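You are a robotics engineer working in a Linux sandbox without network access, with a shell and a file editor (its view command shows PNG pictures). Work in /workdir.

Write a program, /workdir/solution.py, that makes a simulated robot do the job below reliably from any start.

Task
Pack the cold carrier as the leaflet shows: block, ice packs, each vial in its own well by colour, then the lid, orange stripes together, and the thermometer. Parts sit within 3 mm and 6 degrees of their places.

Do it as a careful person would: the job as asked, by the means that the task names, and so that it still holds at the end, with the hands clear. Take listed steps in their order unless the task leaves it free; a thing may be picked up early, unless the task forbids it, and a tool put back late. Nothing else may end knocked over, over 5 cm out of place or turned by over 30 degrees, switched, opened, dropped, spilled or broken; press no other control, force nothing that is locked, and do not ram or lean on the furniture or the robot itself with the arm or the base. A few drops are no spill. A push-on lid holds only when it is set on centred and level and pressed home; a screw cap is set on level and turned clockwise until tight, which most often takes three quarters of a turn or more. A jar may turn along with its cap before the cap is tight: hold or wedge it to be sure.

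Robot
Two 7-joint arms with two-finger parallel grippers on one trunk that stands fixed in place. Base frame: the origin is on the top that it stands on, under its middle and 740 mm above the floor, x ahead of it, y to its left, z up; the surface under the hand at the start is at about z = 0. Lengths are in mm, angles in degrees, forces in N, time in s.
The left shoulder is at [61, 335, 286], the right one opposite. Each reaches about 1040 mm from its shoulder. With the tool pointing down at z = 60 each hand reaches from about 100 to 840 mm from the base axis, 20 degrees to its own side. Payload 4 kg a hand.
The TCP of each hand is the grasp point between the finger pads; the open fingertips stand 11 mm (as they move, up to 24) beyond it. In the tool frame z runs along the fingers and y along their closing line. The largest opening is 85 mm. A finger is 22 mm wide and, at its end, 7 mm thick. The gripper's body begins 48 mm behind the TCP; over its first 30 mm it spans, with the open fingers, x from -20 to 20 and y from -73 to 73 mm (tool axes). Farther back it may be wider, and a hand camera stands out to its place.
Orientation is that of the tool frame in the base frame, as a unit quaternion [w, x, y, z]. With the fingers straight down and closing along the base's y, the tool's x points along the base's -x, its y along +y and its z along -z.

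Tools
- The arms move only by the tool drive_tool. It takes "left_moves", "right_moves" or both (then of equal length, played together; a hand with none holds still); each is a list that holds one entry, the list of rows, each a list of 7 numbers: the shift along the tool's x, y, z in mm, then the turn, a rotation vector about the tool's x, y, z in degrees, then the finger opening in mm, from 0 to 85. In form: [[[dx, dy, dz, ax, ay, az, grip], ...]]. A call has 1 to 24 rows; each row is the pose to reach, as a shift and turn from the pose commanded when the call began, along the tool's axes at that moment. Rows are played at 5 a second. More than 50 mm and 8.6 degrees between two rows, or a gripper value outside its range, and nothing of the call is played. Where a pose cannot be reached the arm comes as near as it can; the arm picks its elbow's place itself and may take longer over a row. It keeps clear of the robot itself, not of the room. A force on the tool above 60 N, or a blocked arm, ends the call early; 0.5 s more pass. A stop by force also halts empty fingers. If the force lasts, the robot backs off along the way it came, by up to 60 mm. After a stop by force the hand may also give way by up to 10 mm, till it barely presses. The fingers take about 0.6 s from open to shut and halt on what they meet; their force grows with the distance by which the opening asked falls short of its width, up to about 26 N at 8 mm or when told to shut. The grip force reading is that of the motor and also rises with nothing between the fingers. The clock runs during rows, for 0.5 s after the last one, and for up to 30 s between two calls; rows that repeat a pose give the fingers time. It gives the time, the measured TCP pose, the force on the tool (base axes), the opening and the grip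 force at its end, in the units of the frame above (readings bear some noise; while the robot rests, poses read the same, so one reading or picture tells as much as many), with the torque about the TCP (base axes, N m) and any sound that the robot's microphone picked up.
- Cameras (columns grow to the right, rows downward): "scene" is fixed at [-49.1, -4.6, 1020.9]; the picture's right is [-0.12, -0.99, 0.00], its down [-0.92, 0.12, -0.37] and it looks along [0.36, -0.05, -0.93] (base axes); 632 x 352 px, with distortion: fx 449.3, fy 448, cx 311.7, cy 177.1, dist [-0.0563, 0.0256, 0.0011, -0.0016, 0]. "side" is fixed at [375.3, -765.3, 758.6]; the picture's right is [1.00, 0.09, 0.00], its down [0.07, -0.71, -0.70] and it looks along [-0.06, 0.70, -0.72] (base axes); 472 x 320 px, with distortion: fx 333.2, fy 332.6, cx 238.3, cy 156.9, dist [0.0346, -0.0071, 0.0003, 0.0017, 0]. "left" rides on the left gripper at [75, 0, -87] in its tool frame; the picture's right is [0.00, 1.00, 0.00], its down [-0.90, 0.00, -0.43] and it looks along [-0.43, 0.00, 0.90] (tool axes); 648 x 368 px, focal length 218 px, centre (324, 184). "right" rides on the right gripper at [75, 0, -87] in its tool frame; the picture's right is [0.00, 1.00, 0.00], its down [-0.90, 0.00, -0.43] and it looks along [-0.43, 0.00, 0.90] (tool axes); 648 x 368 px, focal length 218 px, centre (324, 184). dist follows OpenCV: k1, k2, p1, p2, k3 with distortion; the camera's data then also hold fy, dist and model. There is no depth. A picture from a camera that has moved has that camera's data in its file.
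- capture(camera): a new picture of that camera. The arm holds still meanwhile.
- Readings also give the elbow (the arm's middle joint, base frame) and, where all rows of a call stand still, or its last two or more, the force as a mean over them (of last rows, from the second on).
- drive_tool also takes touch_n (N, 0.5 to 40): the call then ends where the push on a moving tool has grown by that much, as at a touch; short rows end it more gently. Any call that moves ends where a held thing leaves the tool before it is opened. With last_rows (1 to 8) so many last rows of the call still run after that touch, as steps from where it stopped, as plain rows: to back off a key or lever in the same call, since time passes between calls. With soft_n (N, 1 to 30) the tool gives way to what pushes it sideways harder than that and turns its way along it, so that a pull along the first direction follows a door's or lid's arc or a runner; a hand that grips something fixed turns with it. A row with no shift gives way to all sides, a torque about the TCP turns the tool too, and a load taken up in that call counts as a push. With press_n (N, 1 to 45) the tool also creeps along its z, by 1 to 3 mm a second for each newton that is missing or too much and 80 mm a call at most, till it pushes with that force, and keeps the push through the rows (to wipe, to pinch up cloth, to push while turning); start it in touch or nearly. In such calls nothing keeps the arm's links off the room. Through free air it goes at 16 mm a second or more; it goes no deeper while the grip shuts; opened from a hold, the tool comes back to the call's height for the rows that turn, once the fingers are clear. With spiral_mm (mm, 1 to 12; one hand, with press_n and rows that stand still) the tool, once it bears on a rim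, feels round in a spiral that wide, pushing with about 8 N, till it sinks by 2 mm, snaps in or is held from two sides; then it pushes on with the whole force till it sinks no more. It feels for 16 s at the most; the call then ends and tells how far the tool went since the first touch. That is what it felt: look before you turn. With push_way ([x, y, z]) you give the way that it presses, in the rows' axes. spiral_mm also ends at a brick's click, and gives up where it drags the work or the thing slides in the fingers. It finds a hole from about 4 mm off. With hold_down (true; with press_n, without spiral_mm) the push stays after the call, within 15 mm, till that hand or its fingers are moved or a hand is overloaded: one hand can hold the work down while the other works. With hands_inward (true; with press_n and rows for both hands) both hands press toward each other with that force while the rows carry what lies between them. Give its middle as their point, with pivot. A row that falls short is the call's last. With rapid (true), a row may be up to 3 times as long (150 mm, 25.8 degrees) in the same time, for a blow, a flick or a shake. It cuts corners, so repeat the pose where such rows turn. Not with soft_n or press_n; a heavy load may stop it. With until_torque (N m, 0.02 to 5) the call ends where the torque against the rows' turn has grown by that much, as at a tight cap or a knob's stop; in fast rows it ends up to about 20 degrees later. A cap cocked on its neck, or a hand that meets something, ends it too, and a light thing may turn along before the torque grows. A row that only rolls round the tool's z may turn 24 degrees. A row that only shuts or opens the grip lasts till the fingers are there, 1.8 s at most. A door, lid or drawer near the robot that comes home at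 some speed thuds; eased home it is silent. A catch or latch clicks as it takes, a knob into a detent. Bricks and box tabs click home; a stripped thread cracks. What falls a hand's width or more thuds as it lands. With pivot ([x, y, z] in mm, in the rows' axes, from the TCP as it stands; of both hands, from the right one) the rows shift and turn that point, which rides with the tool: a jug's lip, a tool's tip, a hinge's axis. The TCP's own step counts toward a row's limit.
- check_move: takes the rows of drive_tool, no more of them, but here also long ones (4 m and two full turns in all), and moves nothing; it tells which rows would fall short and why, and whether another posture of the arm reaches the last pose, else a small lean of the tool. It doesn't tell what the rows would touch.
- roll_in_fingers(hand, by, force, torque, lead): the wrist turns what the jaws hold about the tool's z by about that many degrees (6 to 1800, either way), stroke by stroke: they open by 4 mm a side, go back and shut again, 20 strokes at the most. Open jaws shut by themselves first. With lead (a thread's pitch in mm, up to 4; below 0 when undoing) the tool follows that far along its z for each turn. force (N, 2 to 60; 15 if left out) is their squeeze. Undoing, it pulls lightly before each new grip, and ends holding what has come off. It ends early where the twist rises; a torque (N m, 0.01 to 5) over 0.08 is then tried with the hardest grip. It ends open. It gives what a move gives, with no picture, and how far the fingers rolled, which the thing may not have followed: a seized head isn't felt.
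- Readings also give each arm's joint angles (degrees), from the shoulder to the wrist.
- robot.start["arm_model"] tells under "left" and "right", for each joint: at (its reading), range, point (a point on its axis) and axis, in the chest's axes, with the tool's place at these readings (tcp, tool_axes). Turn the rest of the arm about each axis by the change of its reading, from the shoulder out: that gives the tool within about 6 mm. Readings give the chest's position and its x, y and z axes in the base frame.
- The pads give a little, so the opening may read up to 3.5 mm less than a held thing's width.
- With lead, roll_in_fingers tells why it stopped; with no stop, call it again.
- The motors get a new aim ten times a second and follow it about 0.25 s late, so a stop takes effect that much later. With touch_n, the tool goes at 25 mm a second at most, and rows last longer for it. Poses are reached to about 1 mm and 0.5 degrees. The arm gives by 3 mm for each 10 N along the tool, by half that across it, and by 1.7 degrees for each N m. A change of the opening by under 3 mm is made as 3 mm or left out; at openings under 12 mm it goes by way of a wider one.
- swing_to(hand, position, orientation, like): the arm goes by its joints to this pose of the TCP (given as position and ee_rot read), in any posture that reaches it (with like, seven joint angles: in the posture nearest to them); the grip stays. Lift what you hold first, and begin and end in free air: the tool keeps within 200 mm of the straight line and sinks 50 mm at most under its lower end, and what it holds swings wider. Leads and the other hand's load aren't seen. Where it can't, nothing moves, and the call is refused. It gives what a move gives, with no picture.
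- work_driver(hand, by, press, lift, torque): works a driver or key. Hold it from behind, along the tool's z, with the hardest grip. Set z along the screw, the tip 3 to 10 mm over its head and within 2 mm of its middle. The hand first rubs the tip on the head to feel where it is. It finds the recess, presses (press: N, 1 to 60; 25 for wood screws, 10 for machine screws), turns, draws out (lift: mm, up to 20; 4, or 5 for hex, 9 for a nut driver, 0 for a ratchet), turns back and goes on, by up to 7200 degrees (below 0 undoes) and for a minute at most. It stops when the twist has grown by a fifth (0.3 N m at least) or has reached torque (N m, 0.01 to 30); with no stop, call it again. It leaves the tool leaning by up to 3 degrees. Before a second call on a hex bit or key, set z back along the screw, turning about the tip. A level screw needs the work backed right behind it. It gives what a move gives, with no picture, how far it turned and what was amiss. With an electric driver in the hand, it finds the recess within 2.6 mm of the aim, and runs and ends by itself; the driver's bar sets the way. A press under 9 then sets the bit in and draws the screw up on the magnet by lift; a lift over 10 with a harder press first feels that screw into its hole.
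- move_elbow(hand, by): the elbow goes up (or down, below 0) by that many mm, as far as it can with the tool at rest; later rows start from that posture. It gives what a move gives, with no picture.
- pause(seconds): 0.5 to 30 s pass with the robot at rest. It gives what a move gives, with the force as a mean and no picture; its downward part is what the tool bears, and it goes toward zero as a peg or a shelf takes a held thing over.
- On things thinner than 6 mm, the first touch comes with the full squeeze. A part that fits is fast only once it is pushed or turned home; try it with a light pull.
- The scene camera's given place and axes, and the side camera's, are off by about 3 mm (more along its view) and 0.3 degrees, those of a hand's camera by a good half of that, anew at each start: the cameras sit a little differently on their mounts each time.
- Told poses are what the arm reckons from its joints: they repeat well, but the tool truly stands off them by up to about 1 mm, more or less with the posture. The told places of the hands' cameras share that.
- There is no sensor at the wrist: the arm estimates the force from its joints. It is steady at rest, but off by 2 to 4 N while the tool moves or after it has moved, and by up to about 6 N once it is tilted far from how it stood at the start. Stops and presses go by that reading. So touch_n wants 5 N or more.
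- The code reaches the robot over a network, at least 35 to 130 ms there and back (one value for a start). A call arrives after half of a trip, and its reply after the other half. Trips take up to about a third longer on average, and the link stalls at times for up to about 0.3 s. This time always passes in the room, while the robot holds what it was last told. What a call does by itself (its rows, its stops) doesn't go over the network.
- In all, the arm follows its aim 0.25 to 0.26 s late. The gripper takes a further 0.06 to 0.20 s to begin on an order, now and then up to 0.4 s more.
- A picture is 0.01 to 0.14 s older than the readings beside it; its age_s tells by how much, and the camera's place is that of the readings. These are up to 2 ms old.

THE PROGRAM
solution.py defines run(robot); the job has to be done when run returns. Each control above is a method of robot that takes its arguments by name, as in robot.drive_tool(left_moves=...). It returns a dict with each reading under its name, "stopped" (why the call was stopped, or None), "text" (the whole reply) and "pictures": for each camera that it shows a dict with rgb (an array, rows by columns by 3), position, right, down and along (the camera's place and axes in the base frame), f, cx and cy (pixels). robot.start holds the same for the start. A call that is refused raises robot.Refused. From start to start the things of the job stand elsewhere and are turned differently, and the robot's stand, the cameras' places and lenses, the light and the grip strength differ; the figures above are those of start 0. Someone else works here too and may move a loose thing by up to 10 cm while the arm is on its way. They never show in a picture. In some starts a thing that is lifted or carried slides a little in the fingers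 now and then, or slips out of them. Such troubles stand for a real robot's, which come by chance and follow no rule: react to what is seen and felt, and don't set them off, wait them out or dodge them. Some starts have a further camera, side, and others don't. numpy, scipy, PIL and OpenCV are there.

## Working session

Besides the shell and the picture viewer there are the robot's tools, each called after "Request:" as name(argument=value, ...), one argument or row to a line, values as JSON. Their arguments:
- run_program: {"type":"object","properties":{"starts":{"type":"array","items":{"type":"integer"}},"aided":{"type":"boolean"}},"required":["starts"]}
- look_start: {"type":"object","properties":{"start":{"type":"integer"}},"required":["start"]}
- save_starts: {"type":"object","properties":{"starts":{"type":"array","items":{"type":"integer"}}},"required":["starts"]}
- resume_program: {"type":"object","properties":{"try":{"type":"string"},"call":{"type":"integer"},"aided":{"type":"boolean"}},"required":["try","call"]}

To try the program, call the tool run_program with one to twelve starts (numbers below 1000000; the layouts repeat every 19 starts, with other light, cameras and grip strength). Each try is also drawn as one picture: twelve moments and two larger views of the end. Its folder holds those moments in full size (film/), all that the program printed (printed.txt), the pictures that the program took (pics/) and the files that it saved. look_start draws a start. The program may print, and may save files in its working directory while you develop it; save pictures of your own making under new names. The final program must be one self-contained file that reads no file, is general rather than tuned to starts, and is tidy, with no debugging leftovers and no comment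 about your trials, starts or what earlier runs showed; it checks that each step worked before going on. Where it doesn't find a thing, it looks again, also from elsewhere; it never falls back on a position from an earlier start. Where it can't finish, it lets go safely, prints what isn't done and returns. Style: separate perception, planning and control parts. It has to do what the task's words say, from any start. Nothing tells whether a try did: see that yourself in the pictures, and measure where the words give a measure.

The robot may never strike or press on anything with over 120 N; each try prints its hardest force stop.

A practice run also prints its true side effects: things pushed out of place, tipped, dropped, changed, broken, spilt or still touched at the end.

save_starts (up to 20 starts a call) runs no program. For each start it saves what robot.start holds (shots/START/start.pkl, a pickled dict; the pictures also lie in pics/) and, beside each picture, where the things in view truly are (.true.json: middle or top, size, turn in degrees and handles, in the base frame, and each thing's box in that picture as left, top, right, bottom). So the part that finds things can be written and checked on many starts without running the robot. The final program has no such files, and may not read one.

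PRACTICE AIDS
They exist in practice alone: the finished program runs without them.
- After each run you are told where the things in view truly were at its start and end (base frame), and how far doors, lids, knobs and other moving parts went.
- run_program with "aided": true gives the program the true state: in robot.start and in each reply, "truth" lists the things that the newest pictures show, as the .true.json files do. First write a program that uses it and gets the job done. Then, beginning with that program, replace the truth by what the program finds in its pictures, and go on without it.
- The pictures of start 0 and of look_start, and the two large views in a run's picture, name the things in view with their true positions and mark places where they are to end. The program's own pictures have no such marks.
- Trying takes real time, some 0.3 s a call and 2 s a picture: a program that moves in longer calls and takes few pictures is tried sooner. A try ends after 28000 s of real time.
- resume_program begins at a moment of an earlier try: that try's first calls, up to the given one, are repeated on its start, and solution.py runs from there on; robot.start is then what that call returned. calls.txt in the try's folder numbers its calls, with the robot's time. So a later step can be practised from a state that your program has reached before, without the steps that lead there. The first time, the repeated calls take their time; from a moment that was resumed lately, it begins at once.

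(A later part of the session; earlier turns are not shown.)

```bash
cd /workdir && sed -n 1721,2219p solution.py
```

```text
        rows, turned = [], np.zeros(3)
        for step in inv(self.aim) @ np.array(poses):
            short = rotation_vector(step)
            turned = min(short, short - 360 * unit(short), key=lambda vector: norm(vector - turned))
            rows.append([*step[:3, 3].tolist(), *turned.tolist(), float(min(self.order, 85))])
        return {f"{self.hand}_moves": [rows]}

    def _drive(self, poses, **options):
        """Plays one call; tells whether the tool has come to its last pose."""
        try:
            self.reading = self.robot.drive_tool(**self._rows(poses), **options)
        except self.robot.Refused as refusal:
            raise Mishap(f"a move was refused: {refusal}") from refusal
        distance, angle = apart(self.pose, poses[-1])
        unhindered = not self.reading["stopped"] and "press_n" not in options
        arrived = unhindered and distance < 6 and angle < 4
        miss = inv(poses[-1]) @ self.pose
        self.aim = (poses[-1] @ shift(*0.65 * miss[:3, 3]) @ turn(*0.4 * rotation_vector(miss))
                    if arrived else self.pose)
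        if self.load and abs(self.width - self.grasp.width) > 5:
            raise Mishap(f"the {self.load.name} has slipped")
        return arrived

    def can_follow(self, path):
        rows = path[::-1][::len(path) // 24 + 1][::-1]
        try:
            return "fall short" not in self.robot.check_move(**self._rows(rows))["text"]
        except self.robot.Refused:
            return False

    def follow(self, path):
        path = path + path[-1:]
        for first in range(0, len(path), 23):
            if not self._drive(path[first:first + 23]):
                raise Mishap(f"the {self.hand} arm was stopped on its way")

    def swing(self, pose):
        """Goes by the joints to a pose high over the table, into a posture with the elbow up."""
        x, y, z, w = Rotation.from_matrix(pose[:3, :3]).as_quat().tolist()
        try:
            self.reading = self.robot.swing_to(hand=self.hand, position=pose[:3, 3].tolist(),
                                               orientation=[w, x, y, z], like=EASY_POSTURE)
        except self.robot.Refused as refusal:
            raise Mishap(f"a swing was refused: {refusal}") from refusal
        self.aim = self.pose

    def rise(self, height):
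        goal = raised(self.aim, height)
        self._drive(glide(self.aim, goal, spacing=20) + [goal])

    def lower(self, pose, force, stops=()):
        """Sinks to a pose unless it touches something first; tells whether it did.

        At the heights given as stops it halts, which lets it take out its error.
        """
        for height in (*stops, 0):
            goal = raised(pose, height)
            if height == 0 or goal[2, 3] < self.aim[2, 3] - 3:
                path = glide(self.aim, goal, spacing=max(3.0, apart(self.aim, goal)[0] / 22))
                self._drive(path + path[-1:], touch_n=force)
                if self.reading["stopped"]:
                    return True
        return False

    def press(self, force, **options):
        """Pushes straight down; the push stays till the tool is moved."""
        self._drive([self.aim] * 6, press_n=force, push_way=(-self.aim[2, :3]).tolist(), **options)

    def grip(self, opening):
        self.order = opening
        self._drive([self.aim])

    def take_picture(self):
        """A picture, the camera's told pose and the tool's pose."""
        picture = self.robot.capture(camera=self.hand)["pictures"][self.hand]
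        told = shift(*picture["position"])
        axes = np.column_stack([picture["right"], picture["down"], picture["along"]])
        told[:3, :3] = Rotation.from_matrix(axes).as_matrix()
        tool = told @ inv(CAMERA_MOUNT)
        self.bias += 0.3 * (self.pose - tool)[:3, 3]
        return picture, told, tool

    def look(self):
        picture, told, tool = self.take_picture()
        return View(picture, told @ self.lens, self.width), tool


# ======================================================================================
# Control: the job, step by step
# ======================================================================================

SURVEY = {"right": ((300, -260), (300, -40), (480, -40), (480, -260), (480, -480), (300, -480)),
          "left": ((300, 300), (300, 120), (480, 120), (480, 300), (480, 480), (300, 480))}
ATTEMPTS = 9
BACK_OFF = 50
HOPS = np.array([(3.5, 0), (-3.5, 0), (7, 0), (-7, 0), (0, 2), (0, -2)])  # across, along the pinch


class Packer:
    """Carries out the leaflet's steps, looking before and after each."""

    def __init__(self, robot):
        self.arms = {hand: Arm(robot, hand) for hand in SHOULDERS}
        self.scene = Scene()
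        self.planner = Planner(self.scene)
        self.attempts = collections.Counter()

    def pack(self):
        while self.undone():
            thing = self.scene.things[self.undone()[0]]
            self.attempts[thing] += 1
            if self.attempts[thing] > ATTEMPTS:
                raise Unfinished(f"the {thing.name} won't go in")
            try:
                if not self.scene.known():
                    self.first_survey()
                self.carry_out(thing)
            except Mishap as mishap:
                print(f"Trying again: {mishap}.")
                self.recover()

    def undone(self):
        if self.scene.things["base"].pose is None:
            return list(STEPS)
        return [name for name in STEPS if not self.scene.is_done(name)]

    # Moving about

    def take_first(self, arm, paths, goal):
        """Takes the first of the planned paths that the arm can follow; tells if there was one."""
        for path in itertools.islice(paths(arm.hand, arm.aim, goal, arm.opening, arm.load), 8):
            if arm.can_follow(path):
                arm.follow(path)
                return True
        return False

    def travel(self, arm, goal):
        return self.take_first(arm, self.planner.routes, goal)

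    def straighten(self, arm):
        """Brings the arm into the posture that the planner reckons with."""
        home = tool_pose((380, SHOULDERS[arm.hand][1], 350))
        for _ in range(4):
            if self.travel(arm, home) or not self.take_first(arm, self.planner.side_steps, home):
                break
        if arm.aim[2, 3] < home[2, 3] - 10:
            arm.rise(home[2, 3] - arm.aim[2, 3])
        arm.swing(home)

    def move(self, arm, goal):
        if not self.travel(arm, goal):
            self.straighten(arm)
            if not self.travel(arm, goal):
                self.planner.failures.append((arm.hand, goal))
                raise Mishap(f"the {arm.hand} hand has no way to {goal[:3, 3].round()}")

    def clear_above(self, arm, pose, height):
        """The lowest clear pose for the hand that is at least that high over another one."""
        return self.planner.in_the_clear(arm.hand, raised(pose, height), arm.opening, arm.load)

    def park(self, arm):
        if max(apart(arm.aim, parking(arm.hand))) > 10:
            self.move(arm, parking(arm.hand))

    def use(self, hand):
        """The arm of that hand, with the other one out of its way."""
        for arm in self.arms.values():
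            if arm.hand != hand:
                self.park(arm)
        return self.arms[hand]

    # Looking

    def first_survey(self):
        """Calibrates the hand cameras on the open fingers and finds everything on the table."""
        views = []
        for hand, points in SURVEY.items():
            arm, shots = self.use(hand), []
            self.straighten(arm)
            for point in points:
                self.move(arm, tool_pose((*point, 300)))
                shots.append(arm.take_picture())
            arm.lens = calibrate([picture for picture, _, _ in shots])
            views += [View(picture, told @ arm.lens, 85) for picture, told, _ in shots]
            if np.mean([view.glare.mean() for view in views[-len(shots):]]) > 0.2:
                self.planner.dazzled.add(hand)
        if len(self.planner.dazzled) == 1:
            points = np.array([(*point, 0) for point in SURVEY[min(self.planner.dazzled)][:4]])
            views += self.look_over(points, 300)
        self.scene.find_missing(views)

    def look_from(self, arm, poses):
        """The views, each with the tool's pose, from those of the poses that can be reached."""
        seen = []
        for pose in poses:
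            if next(self.planner.routes(arm.hand, arm.aim, pose, arm.opening, arm.load), None):
                self.move(arm, pose)
                seen.append(arm.look())
        if not seen:
            raise Mishap("there is no place to look from")
        return seen

    def look_over(self, points, distance):
        """Views of points on the table. Each hand takes its side, or all if they lie together;
        a dazzled one takes only what the other can't reach."""
        sides = points[:, 1]
        if np.ptp(sides) <= 300:
            sides = np.full(len(points), sides.mean())
        sides = sides - sum(SHOULDERS[hand][1] for hand in self.planner.dazzled)
        views = []
        for hand, own in (("right", points[sides <= 0]), ("left", points[sides > 0])):
            poses = [self.planner.viewpoint(hand, point, distance) for point in own]
            poses = [pose for pose in poses if pose is not None]
            if poses:
                arm = self.use(hand)
                arm.order = 85
                views += [view for view, _ in self.look_from(arm, poses)]
        return views

    def seek(self, thing):
        """Looks for a lost thing round its last place, then all over the table."""
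        rounds = [(spots((300, 480), range(-480, 481, 192), [0]), 300, TABLE),
                  (spots((200, 360, 520), range(-480, 481, 160), [0]), 190, TABLE)]
        if thing.last_place is not None:
            ring = thing.last_place * [1, 1, 0] + spots((-55, 55), (-70, 70), [0])[[0, 2, 3, 1]]
            rounds.insert(0, (ring, 190, around(thing.last_place, 170)))
        for points, distance, area in rounds:
            views = self.look_over(points[np.argsort(points[:, 1], kind="stable")], distance)
            if views and self.scene.find(thing, views, area):
                self.scene.review(views, thing)
                return
        if not thing.refuted:
            raise Unfinished(f"the {thing.name} is not to be found")
        thing.refuted.clear()
        raise Mishap(f"the {thing.name} has been overlooked")

    def close_viewpoints(self, arm, thing, holding):
        """Two poses to look at a thing from, the first if possible behind one that holds it."""
        distance = 140 if thing.doubtful else 70
        hover = None
        if tilt(holding) > 158:
            hover = self.planner.in_the_clear(arm.hand, holding @ shift(z=-distance), arm.opening)
        if hover is None:
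            hover = self.planner.viewpoint(arm.hand, thing.middle, distance + 25, holding)
        if hover is None:
            self.planner.failures.append((arm.hand, holding))
            raise Mishap(f"there is no room to look at the {thing.name}")
        return [hover] + self.planner.beside(arm.hand, hover, 70, arm.opening)[:1]

    def inspect(self, arm, thing, pick):
        """Measures a thing from nearby, and ends near the pose to pick it."""
        poses = self.close_viewpoints(arm, thing, pick)[::-1]
        views = [view for view, _ in self.look_from(arm, poses)]
        if not self.scene.find(thing, views, around(thing.middle, 115), [thing.pose]):
            self.scene.refute(thing)
            raise Mishap(f"the {thing.name} is not where it was")
        self.scene.review(views, thing)

    # The steps

    def targets(self, thing):
        """The poses in which a part counts as seated, each with how much less it is wanted."""
        seat = self.scene.seat(thing.name)
        return [(seat @ turned, 60 * (thing.turn_known and index > 0))
                for index, turned in enumerate(symmetries(thing.shape))]

    def plan(self, thing, hands):
        """The best transfer, and whether it ends in the seat rather than at a stop on the way."""
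        tools = {hand: self.arms[hand].aim for hand in hands}
        if self.scene.is_seated(thing.name):
            return next(self.planner.transfers(tools, thing, self.targets(thing)[:1]), None), True
        direct = next(self.planner.transfers(tools, thing, self.targets(thing)), None)
        if direct and direct.cost < 260:
            return direct, True
        detour = next(self.planner.detours(tools, thing, self.targets(thing)), None)
        if direct and not (detour and detour.cost < direct.cost + 80):
            return direct, True
        return detour, False

    def carry_out(self, thing):
        for needed in (self.scene.things["base"], thing):
            if needed.pose is None:
                self.seek(needed)
        for _ in range(4):
            transfer, direct = self.plan(thing, self.arms)
            if transfer is None:
                thing.doubtful |= self.attempts[thing] > 1
                self.scene.refute(thing)
                raise Mishap(f"the {thing.name} can't be taken where it seems to be")
            arm, expected, from_afar = self.use(transfer.hand), thing.middle, thing.doubtful
            arm.order = transfer.opening
            self.inspect(arm, thing, transfer.pick)
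            if self.scene.is_done(thing.name):
                return
            if norm(thing.middle - expected) < 20 and (thing.doubtful or not from_afar):
                transfer, direct = self.plan(thing, [arm.hand])
                if transfer is not None:
                    break
        else:
            raise Mishap(f"the {thing.name} doesn't stay where it is seen")
        in_its_hole = self.scene.is_seated(thing.name)
        self.pick(arm, thing, transfer)
        if in_its_hole:
            self.turn_in_place(arm, transfer)
        elif direct:
            self.insert(arm, thing)
        else:
            return self.set_down(arm, transfer)
        self.verify(arm, thing)

    def pick(self, arm, thing, transfer):
        arm.order = transfer.opening
        above = self.clear_above(arm, transfer.pick, 25)
        self.planner.failures.append((arm.hand, transfer.pick))
        if above is None:
            raise Mishap(f"there is no room over the {thing.name}")
        self.move(arm, above)
        if arm.lower(transfer.pick, 9, stops=(12,)):
            if arm.pose[2, 3] > transfer.pick[2, 3] + 3:
                raise Mishap(f"the fingers met something on the way to the {thing.name}")
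            arm.rise(1)
        arm.grip(0)
        if abs(arm.width - transfer.grasp.width) > 4:
            if thing.doubtful:
                self.scene.refute(thing)
            arm.grip(transfer.opening)
            raise Mishap(f"the fingers didn't close on the {thing.name}")
        self.planner.failures.pop()
        off = (inv(arm.pose) @ transfer.pick)[:3, 3] * [1, 0, 1]
        arm.load = Thing(thing.name, thing.shape, shift(*off) @ inv(transfer.grasp.pose))
        arm.grasp = transfer.grasp
        self.scene.lose(thing)

    def placing(self, arm, targets):
        """The best way to bring the thing in the fingers to one of the targets; where the fingers
        lack room, a little short of it."""
        grasp = Grasp(inv(arm.load.pose), arm.grasp.width, 0)
        thing = self.scene.things[arm.load.name]
        if thing.shape is not LID:
            targets = targets + [(raised(pose, 4), cost + 150) for pose, cost in targets]
        transfer = next(self.planner.transfers({arm.hand: arm.aim}, thing, targets, [grasp]), None)
        if transfer is None:
            raise Mishap(f"the {thing.name} can't be put in the way it is held")
        return transfer

    def line_up(self, arm, thing):
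        """Measures the load and the carrier from over the seat; gives the transfer that is left."""
        step, height = STEPS[thing.name], 25
        spread = 55 + 2 * np.abs(carry(arm.load.pose, thing.shape.skin)[:, 1]).max()
        for _ in range(4):
            place = self.placing(arm, self.targets(thing)).place
            hover = self.clear_above(arm, place, step.depth + height)
            if hover is None:
                raise Mishap("there is no room over the carrier")
            sides = self.planner.beside(arm.hand, hover, spread, arm.opening, arm.load)
            seen = self.look_from(arm, sides[:2] + [hover])
            close = [view.from_tool(tool) for view, tool in seen[-2:]]
            held = measure_load(arm.load, close, arm.width, -arm.aim[2, :3])
            if held is None and self.attempts[thing] == 1:
                raise Mishap(f"the {thing.name} hangs in the fingers in an unknown way")
            held = arm.load.pose if held is None else held
            dial = read_dial(held, close) if thing.shape is THERMOMETER else None
            if dial is not None:
                held[:3, :3], thing.turn_known = dial[:3, :3], True
            arm.load.pose = held
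            views = [view.past(Thing(thing.name, thing.shape, tool @ held)) for view, tool in seen]
            if not self.scene.follow_carrier(views):
                height += 70
                continue
            if step.support == "block":
                self.scene.refine_block(views)
            transfer = self.placing(arm, self.targets(thing))
            if max(apart(transfer.place, place)) < (20 if height == 25 else 4):
                return transfer
            height = 25
        self.planner.failures.append((arm.hand, place))
        raise Mishap("the carrier is not to be seen")

    def insert(self, arm, thing):
        depth = STEPS[thing.name].depth
        for _ in range(3):
            transfer = self.line_up(arm, thing)
            if self.feel_in(arm, transfer.place, depth):
                if thing.shape is LID:
                    arm.press(20)
                    arm.press(4)
                return self.let_go(arm, transfer.release)
            arm.rise(depth + 30 + transfer.place[2, 3] - arm.pose[2, 3])
        self.planner.failures.append((arm.hand, transfer.place))
        raise Mishap(f"the {thing.name} doesn't find its hole")

    def feel_in(self, arm, place, depth):
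        """Lowers the load into its hole; tells whether it has come to bear deep in it.

        A round thing would swivel in the fingers if it were dragged, so it hops in search of its
        hole; the others slide round in a spiral.
        """
        def height():
            return arm.pose[2, 3] - place[2, 3]

        if not arm.lower(raised(place, -10), 7, stops=(depth + 23, depth + 14)):
            return False
        if arm.load.shape.round:
            for hop in HOPS @ [np.cross(place[:3, 1], [0, 0, 1]), place[:3, 1]]:
                if depth - 10 < height() < depth + 10:
                    aside = shift(*hop)
                    arm.follow([raised(arm.aim, 8), aside @ raised(place, height() + 8)])
                    if not arm.lower(aside @ raised(place, -10), 7):
                        return False
            if 2.5 < height() < depth - 10:
                arm.press(12)
        elif 2.5 < height() < depth + 10:
            arm.press(12)
            if height() > max(2.5, depth - 15):
                arm.press(12, spiral_mm=4)
        return height() < max(4, depth - 13) and norm((arm.pose - place)[:2, 3]) < 9

    def turn_in_place(self, arm, transfer):
        """Turns a part that sits in its hole, by the way round that the wrist allows."""
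        short, long = (glide(arm.aim, transfer.place, long_way) for long_way in (False, True))
        arm.follow(short if can_pass(arm.hand, short) else long)
        arm.follow([transfer.place])
        self.let_go(arm, transfer.release)

    def set_down(self, arm, transfer):
        above = self.clear_above(arm, transfer.place, 30)
        if above is None:
            self.planner.failures.append((arm.hand, transfer.place))
            raise Mishap(f"there is no room to set the {arm.load.name} down")
        self.move(arm, above)
        arm.lower(raised(transfer.place, -40), 6)
        self.let_go(arm, transfer.release)

    def let_go(self, arm, opening):
        thing = self.scene.things[arm.load.name]
        thing.pose, thing.confirmed, arm.load = arm.pose @ arm.load.pose, False, None
        arm.grip(opening)
        arm.rise(BACK_OFF)

    def verify(self, arm, thing):
        """Looks whether a part has stayed where it was let go."""
        arm.order, thing.doubtful = 60, False
        poses = self.close_viewpoints(arm, thing, raised(arm.aim, -BACK_OFF))
        views = [view for view, _ in self.look_from(arm, poses)]
        if thing.shape is not LID:
            self.scene.follow_carrier(views)
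        if self.scene.find(thing, views, None, [thing.pose]) and self.scene.is_seated(thing.name):
            return
        if not self.scene.find(thing, views, around(thing.middle, 115), [thing.pose]):
            self.scene.lose(thing)

    # Mishaps

    def recover(self):
        """Brings the hands into a safe state: empty, and clear of everything."""
        for arm in self.arms.values():
            for attempt in range(6):
                try:
                    self.clear_hand(arm, attempt)
                    break
                except Mishap as mishap:
                    print(f"While putting things right, {mishap}.")
            else:
                raise Unfinished(f"the {arm.hand} hand can't be cleared")

    def clear_hand(self, arm, attempt):
        if arm.load and arm.width < 2:
            thing = self.scene.things[arm.load.name]
            thing.last_place, arm.load = carry(arm.pose @ arm.load.pose, thing.shape.middle), None
        if arm.load:
            arm.grasp = Grasp(arm.grasp.pose, arm.width, 0)
        if arm.pose[2, 3] < 200:
            arm.rise(60)
        if arm.load:
            ways = list(self.planner.ways_out(arm.hand, arm.aim, arm.load, arm.grasp.width))
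            if not ways:
                raise Mishap(f"there is no place for the {arm.load.name}")
            self.set_down(arm, ways[attempt % len(ways)])

    def leave(self):
        """Lets go safely of whatever is still held, and takes the hands away."""
        for arm in self.arms.values():
            with contextlib.suppress(Mishap):
                if arm.load:
                    arm.lower(raised(arm.aim, -arm.aim[2, 3]), 6)
                    self.let_go(arm, arm.width + 14)
            with contextlib.suppress(Mishap):
                self.park(arm)


def run(robot):
    packer = Packer(robot)
    try:
        packer.pack()
        print("The carrier is packed.")
    except (Mishap, Unfinished) as trouble:
        print(f"Stopped: {trouble}. Not done: {', '.join(packer.undone())}.")
    finally:
        packer.leave()
```

```bash
cd /workdir && cp solution.py bak/final_2.py && md5sum solution.py
```

```text
8f5973ed7f0eed1c2353739e51e12f96  solution.py
```

Request:
run_program(
  starts=[206,207,208,209,210,211],
)

```text
start 206: the program ran to its end; ended at 592 s after 444 calls; force stops 0; side effects: none; picture: runs/039_start206/film.png
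truly, at the start (base frame, mm): cold carrier base middle [395.0, -67.0, 26.0], turned -4.0 degrees; cold block middle [468.0, -281.0, 37.0], turned -76.0 degrees; cold carrier lid middle [447.0, 208.0, 63.0], turned -90.0 degrees; frozen vial middle [353.0, -227.0, 29.0], turned -90.0 degrees; frozen vial middle [353.0, -302.0, 29.0], turned -90.0 degrees; frozen vial middle [353.0, -377.0, 29.0], turned -90.0 degrees; frozen vial middle [288.0, -227.0, 29.0], turned -90.0 degrees; frozen vial middle [288.0, -302.0, 29.0], turned -90.0 degrees; frozen vial middle [330.0, -447.0, 25.0], turned 141.0 degrees; ice pack middle [307.0, 258.0, 37.0], turned -90.0 degrees; ice pack middle [307.0, 158.0, 37.0], turned -90.0 degrees; dial thermometer middle [567.0, -433.0, 24.0], turned 55.0 degrees; ice pack board middle [387.0, 208.0, 8.0], turned -90.0 degrees; vial board middle [378.0, -302.0, 19.0], turned -90.0 degrees; cold carrier leaflet middle [644.0, -50.0, 133.0], turned -90.0 degrees; teal t-shirt middle [404.0, 480.0, 49.0], its own corners (two of the hem, then the upper outer ends) [[413.0, 387.0, 10.0], [385.0, 490.0, 7.0], [534.0, 399.0, 17.0], [344.0, 412.0, 6.0]], the middle of its top edge [436.0, 589.0, 10.0], 12% lying open
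truly, at the end (base frame, mm): cold carrier base middle [395.0, -67.0, 26.0], turned -4.0 degrees; cold block middle [396.0, -66.0, 45.0], turned -4.0 degrees; cold carrier lid middle [397.0, -66.0, 89.0], turned -4.0 degrees; frozen vial middle [394.0, -80.0, 65.0], turned -71.0 degrees; frozen vial middle [428.0, -83.0, 65.0], turned -45.0 degrees; frozen vial middle [363.0, -49.0, 65.0], turned -58.0 degrees; frozen vial middle [396.0, -53.0, 65.0], turned -80.0 degrees; frozen vial middle [430.0, -55.0, 65.0], turned -76.0 degrees; frozen vial middle [360.0, -78.0, 65.0], turned -157.0 degrees; ice pack middle [463.0, -71.0, 49.0], turned 176.0 degrees; ice pack middle [327.0, -62.0, 49.0], turned 176.0 degrees; dial thermometer middle [455.0, -36.0, 102.0], turned -4.0 degrees; teal t-shirt middle [404.0, 480.0, 49.0], its own corners (two of the hem, then the upper outer ends) [[413.0, 387.0, 10.0], [385.0, 490.0, 7.0], [534.0, 399.0, 17.0], [344.0, 412.0, 6.0]], the middle of its top edge [436.0, 589.0, 10.0], 12% lying open; laundry basket middle [427.0, 488.0, 43.0], turned 0.0 degrees; vial board middle [378.0, -302.0, 19.0], turned -90.0 degrees
The carrier is packed.

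start 207: the program ran to its end; ended at 471 s after 405 calls; force stops 0; side effects: none; picture: runs/039_start207/film.png
truly, at the start (base frame, mm): cold carrier base middle [201.0, -31.0, 26.0], turned -33.0 degrees; cold block middle [394.0, -275.0, 37.0], turned 95.0 degrees; cold carrier lid middle [325.0, 232.0, 63.0], turned -92.0 degrees; frozen vial middle [262.0, -233.0, 29.0], turned -90.0 degrees; frozen vial middle [262.0, -308.0, 29.0], turned -90.0 degrees; frozen vial middle [262.0, -383.0, 29.0], turned -90.0 degrees; frozen vial middle [197.0, -233.0, 29.0], turned -90.0 degrees; frozen vial middle [197.0, -308.0, 29.0], turned -90.0 degrees; frozen vial middle [220.0, -446.0, 25.0], turned -9.0 degrees; ice pack middle [206.0, 275.0, 37.0], turned -91.0 degrees; ice pack middle [204.0, 175.0, 37.0], turned -91.0 degrees; dial thermometer middle [362.0, -383.0, 28.0], turned -90.0 degrees; cold carrier leaflet middle [548.0, -65.0, 133.0], turned -90.0 degrees; vial board middle [287.0, -308.0, 19.0], turned -90.0 degrees; ice pack board middle [285.0, 223.0, 8.0], turned -91.0 degrees
truly, at the end (base frame, mm): cold carrier base middle [201.0, -31.0, 26.0], turned -33.0 degrees; cold block middle [201.0, -31.0, 45.0], turned 147.0 degrees; cold carrier lid middle [202.0, -30.0, 89.0], turned -33.0 degrees; frozen vial middle [194.0, -42.0, 65.0], turned -59.0 degrees; frozen vial middle [222.0, -61.0, 65.0], turned -40.0 degrees; frozen vial middle [180.0, -1.0, 65.0], turned -22.0 degrees; frozen vial middle [208.0, -20.0, 65.0], turned -85.0 degrees; frozen vial middle [238.0, -38.0, 65.0], turned -80.0 degrees; frozen vial middle [165.0, -23.0, 65.0], turned 80.0 degrees; ice pack middle [259.0, -68.0, 49.0], turned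 -33.0 degrees; ice pack middle [144.0, 5.0, 49.0], turned 147.0 degrees; dial thermometer middle [268.0, -32.0, 102.0], turned -34.0 degrees; teal t-shirt middle [304.0, 480.0, 49.0], its own corners (two of the hem, then the upper outer ends) [[313.0, 387.0, 10.0], [285.0, 490.0, 7.0], [434.0, 399.0, 17.0], [244.0, 412.0, 6.0]], the middle of its top edge [336.0, 589.0, 10.0], 12% lying open; laundry basket middle [327.0, 488.0, 43.0], turned 0.0 degrees; vial board middle [287.0, -308.0, 19.0], turned -90.0 degrees
The carrier is packed.

start 208: the program ran to its end; ended at 603 s after 466 calls; force stops 0; side effects: none; picture: runs/039_start208/film.png
truly, at the start (base frame, mm): cold carrier base middle [328.0, 190.0, 26.0], turned -175.0 degrees; cold block middle [436.0, 20.0, 37.0], turned 97.0 degrees; cold carrier lid middle [447.0, 408.0, 63.0], turned -90.0 degrees; frozen vial middle [362.0, -33.0, 29.0], turned -90.0 degrees; frozen vial middle [362.0, -108.0, 29.0], turned -90.0 degrees; frozen vial middle [362.0, -183.0, 29.0], turned -90.0 degrees; frozen vial middle [297.0, -33.0, 29.0], turned -90.0 degrees; frozen vial middle [297.0, -108.0, 29.0], turned -90.0 degrees; frozen vial middle [297.0, -183.0, 29.0], turned -90.0 degrees; ice pack middle [307.0, 458.0, 37.0], turned -90.0 degrees; ice pack middle [307.0, 358.0, 37.0], turned -90.0 degrees; dial thermometer middle [606.0, -153.0, 24.0], turned -62.0 degrees; vial board middle [387.0, -108.0, 19.0], turned -90.0 degrees; teal t-shirt middle [404.0, 680.0, 49.0], its own corners (two of the hem, then the upper outer ends) [[413.0, 587.0, 10.0], [385.0, 690.0, 7.0], [534.0, 599.0, 17.0], [344.0, 612.0, 6.0]], the middle of its top edge [436.0, 789.0, 10.0], 12%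 lying open; ice pack board middle [387.0, 408.0, 8.0], turned -90.0 degrees; laundry basket middle [427.0, 688.0, 43.0], turned 0.0 degrees
truly, at the end (base frame, mm): cold carrier base middle [328.0, 190.0, 26.0], turned -175.0 degrees; cold block middle [328.0, 189.0, 45.0], turned -175.0 degrees; cold carrier lid middle [329.0, 189.0, 89.0], turned -175.0 degrees; frozen vial middle [328.0, 203.0, 65.0], turned -73.0 degrees; frozen vial middle [294.0, 200.0, 65.0], turned -90.0 degrees; frozen vial middle [364.0, 178.0, 65.0], turned -47.0 degrees; frozen vial middle [330.0, 175.0, 65.0], turned -62.0 degrees; frozen vial middle [296.0, 173.0, 65.0], turned -61.0 degrees; frozen vial middle [361.0, 206.0, 65.0], turned -83.0 degrees; ice pack middle [260.0, 184.0, 49.0], turned -176.0 degrees; ice pack middle [395.0, 196.0, 49.0], turned -175.0 degrees; dial thermometer middle [276.0, 150.0, 102.0], turned -175.0 degrees; teal t-shirt middle [404.0, 680.0, 49.0], its own corners (two of the hem, then the upper outer ends) [[413.0, 587.0, 10.0], [385.0, 690.0, 7.0], [534.0, 599.0, 17.0], [344.0, 612.0, 6.0]], the middle of its top edge [436.0, 789.0, 10.0], 12% lying open; laundry basket middle [427.0, 688.0, 43.0], turned 0.0 degrees; ice pack board middle [387.0, 408.0, 8.0], turned -90.0 degrees
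Trying again: the lid has slipped.
The carrier is packed.

start 209: the program ran to its end; ended at 772 s after 568 calls; force stops 0; side effects: none; picture: runs/039_start209/film.png
truly, at the start (base frame, mm): cold carrier base middle [408.0, -63.0, 26.0], turned 1.0 degrees; cold block middle [458.0, -204.0, 37.0], turned 87.0 degrees; cold carrier lid middle [447.0, 208.0, 63.0], turned -90.0 degrees; frozen vial middle [362.0, -233.0, 29.0], turned -90.0 degrees; frozen vial middle [362.0, -308.0, 29.0], turned -90.0 degrees; frozen vial middle [337.0, -446.0, 25.0], turned 2.0 degrees; frozen vial middle [297.0, -233.0, 29.0], turned -90.0 degrees; frozen vial middle [240.0, -323.0, 25.0], turned 106.0 degrees; frozen vial middle [251.0, -446.0, 25.0], turned -2.0 degrees; ice pack middle [307.0, 258.0, 37.0], turned -90.0 degrees; ice pack middle [307.0, 158.0, 37.0], turned -90.0 degrees; dial thermometer middle [462.0, -383.0, 28.0], turned -90.0 degrees; vial board middle [387.0, -308.0, 19.0], turned -90.0 degrees; ice pack board middle [387.0, 208.0, 8.0], turned -90.0 degrees; cold carrier leaflet middle [644.0, -50.0, 133.0], turned -90.0 degrees
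truly, at the end (base frame, mm): cold carrier base middle [408.0, -63.0, 26.0], turned 1.0 degrees; cold block middle [408.0, -158.0, 30.0], turned 2.0 degrees; cold carrier lid middle [447.0, 208.0, 63.0], turned -90.0 degrees; frozen vial middle [362.0, -233.0, 29.0], turned -90.0 degrees; frozen vial middle [362.0, -308.0, 29.0], turned -90.0 degrees; frozen vial middle [337.0, -446.0, 25.0], turned 2.0 degrees; frozen vial middle [297.0, -233.0, 29.0], turned -90.0 degrees; frozen vial middle [240.0, -323.0, 25.0], turned 106.0 degrees; frozen vial middle [251.0, -446.0, 25.0], turned -2.0 degrees; ice pack middle [307.0, 258.0, 37.0], turned -90.0 degrees; ice pack middle [307.0, 158.0, 37.0], turned -90.0 degrees; dial thermometer middle [462.0, -383.0, 28.0], turned -90.0 degrees; teal t-shirt middle [404.0, 480.0, 49.0], its own corners (two of the hem, then the upper outer ends) [[413.0, 387.0, 10.0], [385.0, 490.0, 7.0], [534.0, 399.0, 17.0], [344.0, 412.0, 6.0]], the middle of its top edge [436.0, 589.0, 10.0], 12% lying open; laundry basket middle [427.0, 488.0, 43.0], turned 0.0 degrees; vial board middle [387.0, -308.0, 19.0], turned -90.0 degrees
Trying again: the block has slipped.
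Trying again: the block can't be taken where it seems to be.
Trying again: the block can't be taken where it seems to be.
Trying again: the block has been overlooked.
Trying again: the block can't be taken where it seems to be.
Trying again: the block is not where it was.
Trying again: the block can't be taken where it seems to be.
Trying again: the block has been overlooked.
Trying again: the block can't be taken where it seems to be.
Stopped: the block won't go in. Not done: block, first ice pack, second ice pack, green vial, red vial, white vial, yellow vial, black vial, blue vial, lid, thermometer.

start 210: the program ran to its end; ended at 441 s after 395 calls; force stops 0; side effects: none; picture: runs/039_start210/film.png
truly, at the start (base frame, mm): cold carrier base middle [445.0, 147.0, 26.0], turned 101.0 degrees; cold block middle [450.0, -17.0, 37.0], turned -170.0 degrees; cold carrier lid middle [447.0, 408.0, 63.0], turned -90.0 degrees; frozen vial middle [362.0, -33.0, 29.0], turned -90.0 degrees; frozen vial middle [362.0, -108.0, 29.0], turned -90.0 degrees; frozen vial middle [362.0, -183.0, 29.0], turned -90.0 degrees; frozen vial middle [297.0, -33.0, 29.0], turned -90.0 degrees; frozen vial middle [297.0, -108.0, 29.0], turned -90.0 degrees; frozen vial middle [191.0, -167.0, 25.0], turned 2.0 degrees; ice pack middle [307.0, 458.0, 37.0], turned -90.0 degrees; ice pack middle [307.0, 358.0, 37.0], turned -90.0 degrees; dial thermometer middle [462.0, -183.0, 28.0], turned -90.0 degrees; ice pack board middle [387.0, 408.0, 8.0], turned -90.0 degrees; teal t-shirt middle [404.0, 680.0, 49.0], its own corners (two of the hem, then the upper outer ends) [[413.0, 587.0, 10.0], [385.0, 690.0, 7.0], [534.0, 599.0, 17.0], [344.0,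 612.0, 6.0]], the middle of its top edge [436.0, 789.0, 10.0], 12% lying open; vial board middle [387.0, -108.0, 19.0], turned -90.0 degrees; laundry basket middle [427.0, 688.0, 43.0], turned 0.0 degrees
truly, at the end (base frame, mm): cold carrier base middle [445.0, 147.0, 26.0], turned 101.0 degrees; cold block middle [446.0, 147.0, 45.0], turned -79.0 degrees; cold carrier lid middle [446.0, 147.0, 89.0], turned 101.0 degrees; frozen vial middle [459.0, 150.0, 65.0], turned -49.0 degrees; frozen vial middle [454.0, 183.0, 65.0], turned -47.0 degrees; frozen vial middle [439.0, 110.0, 65.0], turned -83.0 degrees; frozen vial middle [432.0, 144.0, 65.0], turned -65.0 degrees; frozen vial middle [426.0, 178.0, 65.0], turned -75.0 degrees; frozen vial middle [466.0, 116.0, 65.0], turned 45.0 degrees; ice pack middle [457.0, 81.0, 49.0], turned -79.0 degrees; ice pack middle [432.0, 214.0, 49.0], turned -79.0 degrees; dial thermometer middle [402.0, 195.0, 102.0], turned 100.0 degrees; teal t-shirt middle [404.0, 680.0, 49.0], its own corners (two of the hem, then the upper outer ends) [[413.0, 587.0, 10.0], [385.0, 690.0, 7.0], [534.0, 599.0, 17.0], [344.0, 612.0, 6.0]], the middle of its top edge [436.0, 789.0, 10.0], 12% lying open; laundry basket middle [427.0, 688.0, 43.0], turned 0.0 degrees; ice pack board middle [387.0, 408.0, 8.0], turned -90.0 degrees
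The carrier is packed.

start 211: the program ran to its end; ended at 713 s after 537 calls; force stops 0; side effects: none; picture: runs/039_start211/film.png
truly, at the start (base frame, mm): cold carrier base middle [422.0, 193.0, 26.0], turned -2.0 degrees; cold block middle [450.0, -43.0, 37.0], turned 138.0 degrees; cold carrier lid middle [446.0, 419.0, 63.0], turned -91.0 degrees; frozen vial middle [362.0, -33.0, 29.0], turned -90.0 degrees; frozen vial middle [362.0, -108.0, 29.0], turned -90.0 degrees; frozen vial middle [362.0, -183.0, 29.0], turned -90.0 degrees; frozen vial middle [297.0, -33.0, 29.0], turned -90.0 degrees; frozen vial middle [222.0, -98.0, 6.0], turned 101.0 degrees; frozen vial middle [196.0, -181.0, 25.0], turned -135.0 degrees; ice pack middle [307.0, 471.0, 37.0], turned -91.0 degrees; ice pack middle [306.0, 371.0, 37.0], turned -91.0 degrees; dial thermometer middle [390.0, -278.0, 24.0], turned 44.0 degrees; ice pack board middle [386.0, 420.0, 8.0], turned -91.0 degrees; vial board middle [387.0, -108.0, 19.0], turned -90.0 degrees; teal t-shirt middle [404.0, 680.0, 49.0], its own corners (two of the hem, then the upper outer ends) [[413.0, 587.0, 10.0], [385.0, 690.0, 7.0], [534.0, 599.0, 17.0], [344.0, 612.0, 6.0]], the middle of its top edge [436.0, 789.0, 10.0], 12% lying open; laundry basket middle [427.0, 688.0, 43.0], turned 0.0 degrees
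truly, at the end (base frame, mm): cold carrier base middle [422.0, 193.0, 26.0], turned -2.0 degrees; cold block middle [422.0, 193.0, 45.0], turned 179.0 degrees; cold carrier lid middle [422.0, 193.0, 89.0], turned -2.0 degrees; frozen vial middle [421.0, 179.0, 65.0], turned -61.0 degrees; frozen vial middle [456.0, 178.0, 65.0], turned -45.0 degrees; frozen vial middle [388.0, 208.0, 65.0], turned -47.0 degrees; frozen vial middle [421.0, 207.0, 65.0], turned -50.0 degrees; ice pack middle [354.0, 195.0, 49.0], turned 179.0 degrees; ice pack middle [490.0, 192.0, 49.0], turned 178.0 degrees; dial thermometer middle [479.0, 225.0, 102.0], turned -2.0 degrees; teal t-shirt middle [404.0, 680.0, 49.0], its own corners (two of the hem, then the upper outer ends) [[413.0, 587.0, 10.0], [385.0, 690.0, 7.0], [534.0, 599.0, 17.0], [344.0, 612.0, 6.0]], the middle of its top edge [436.0, 789.0, 10.0], 12% lying open; laundry basket middle [427.0, 688.0, 43.0], turned 0.0 degrees; ice pack board middle [386.0, 420.0, 8.0], turned -91.0 degrees
Trying again: the block has slipped.
Trying again: the yellow vial has slipped.
Trying again: the fingers didn't close on the thermometer.
The carrier is packed.
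```

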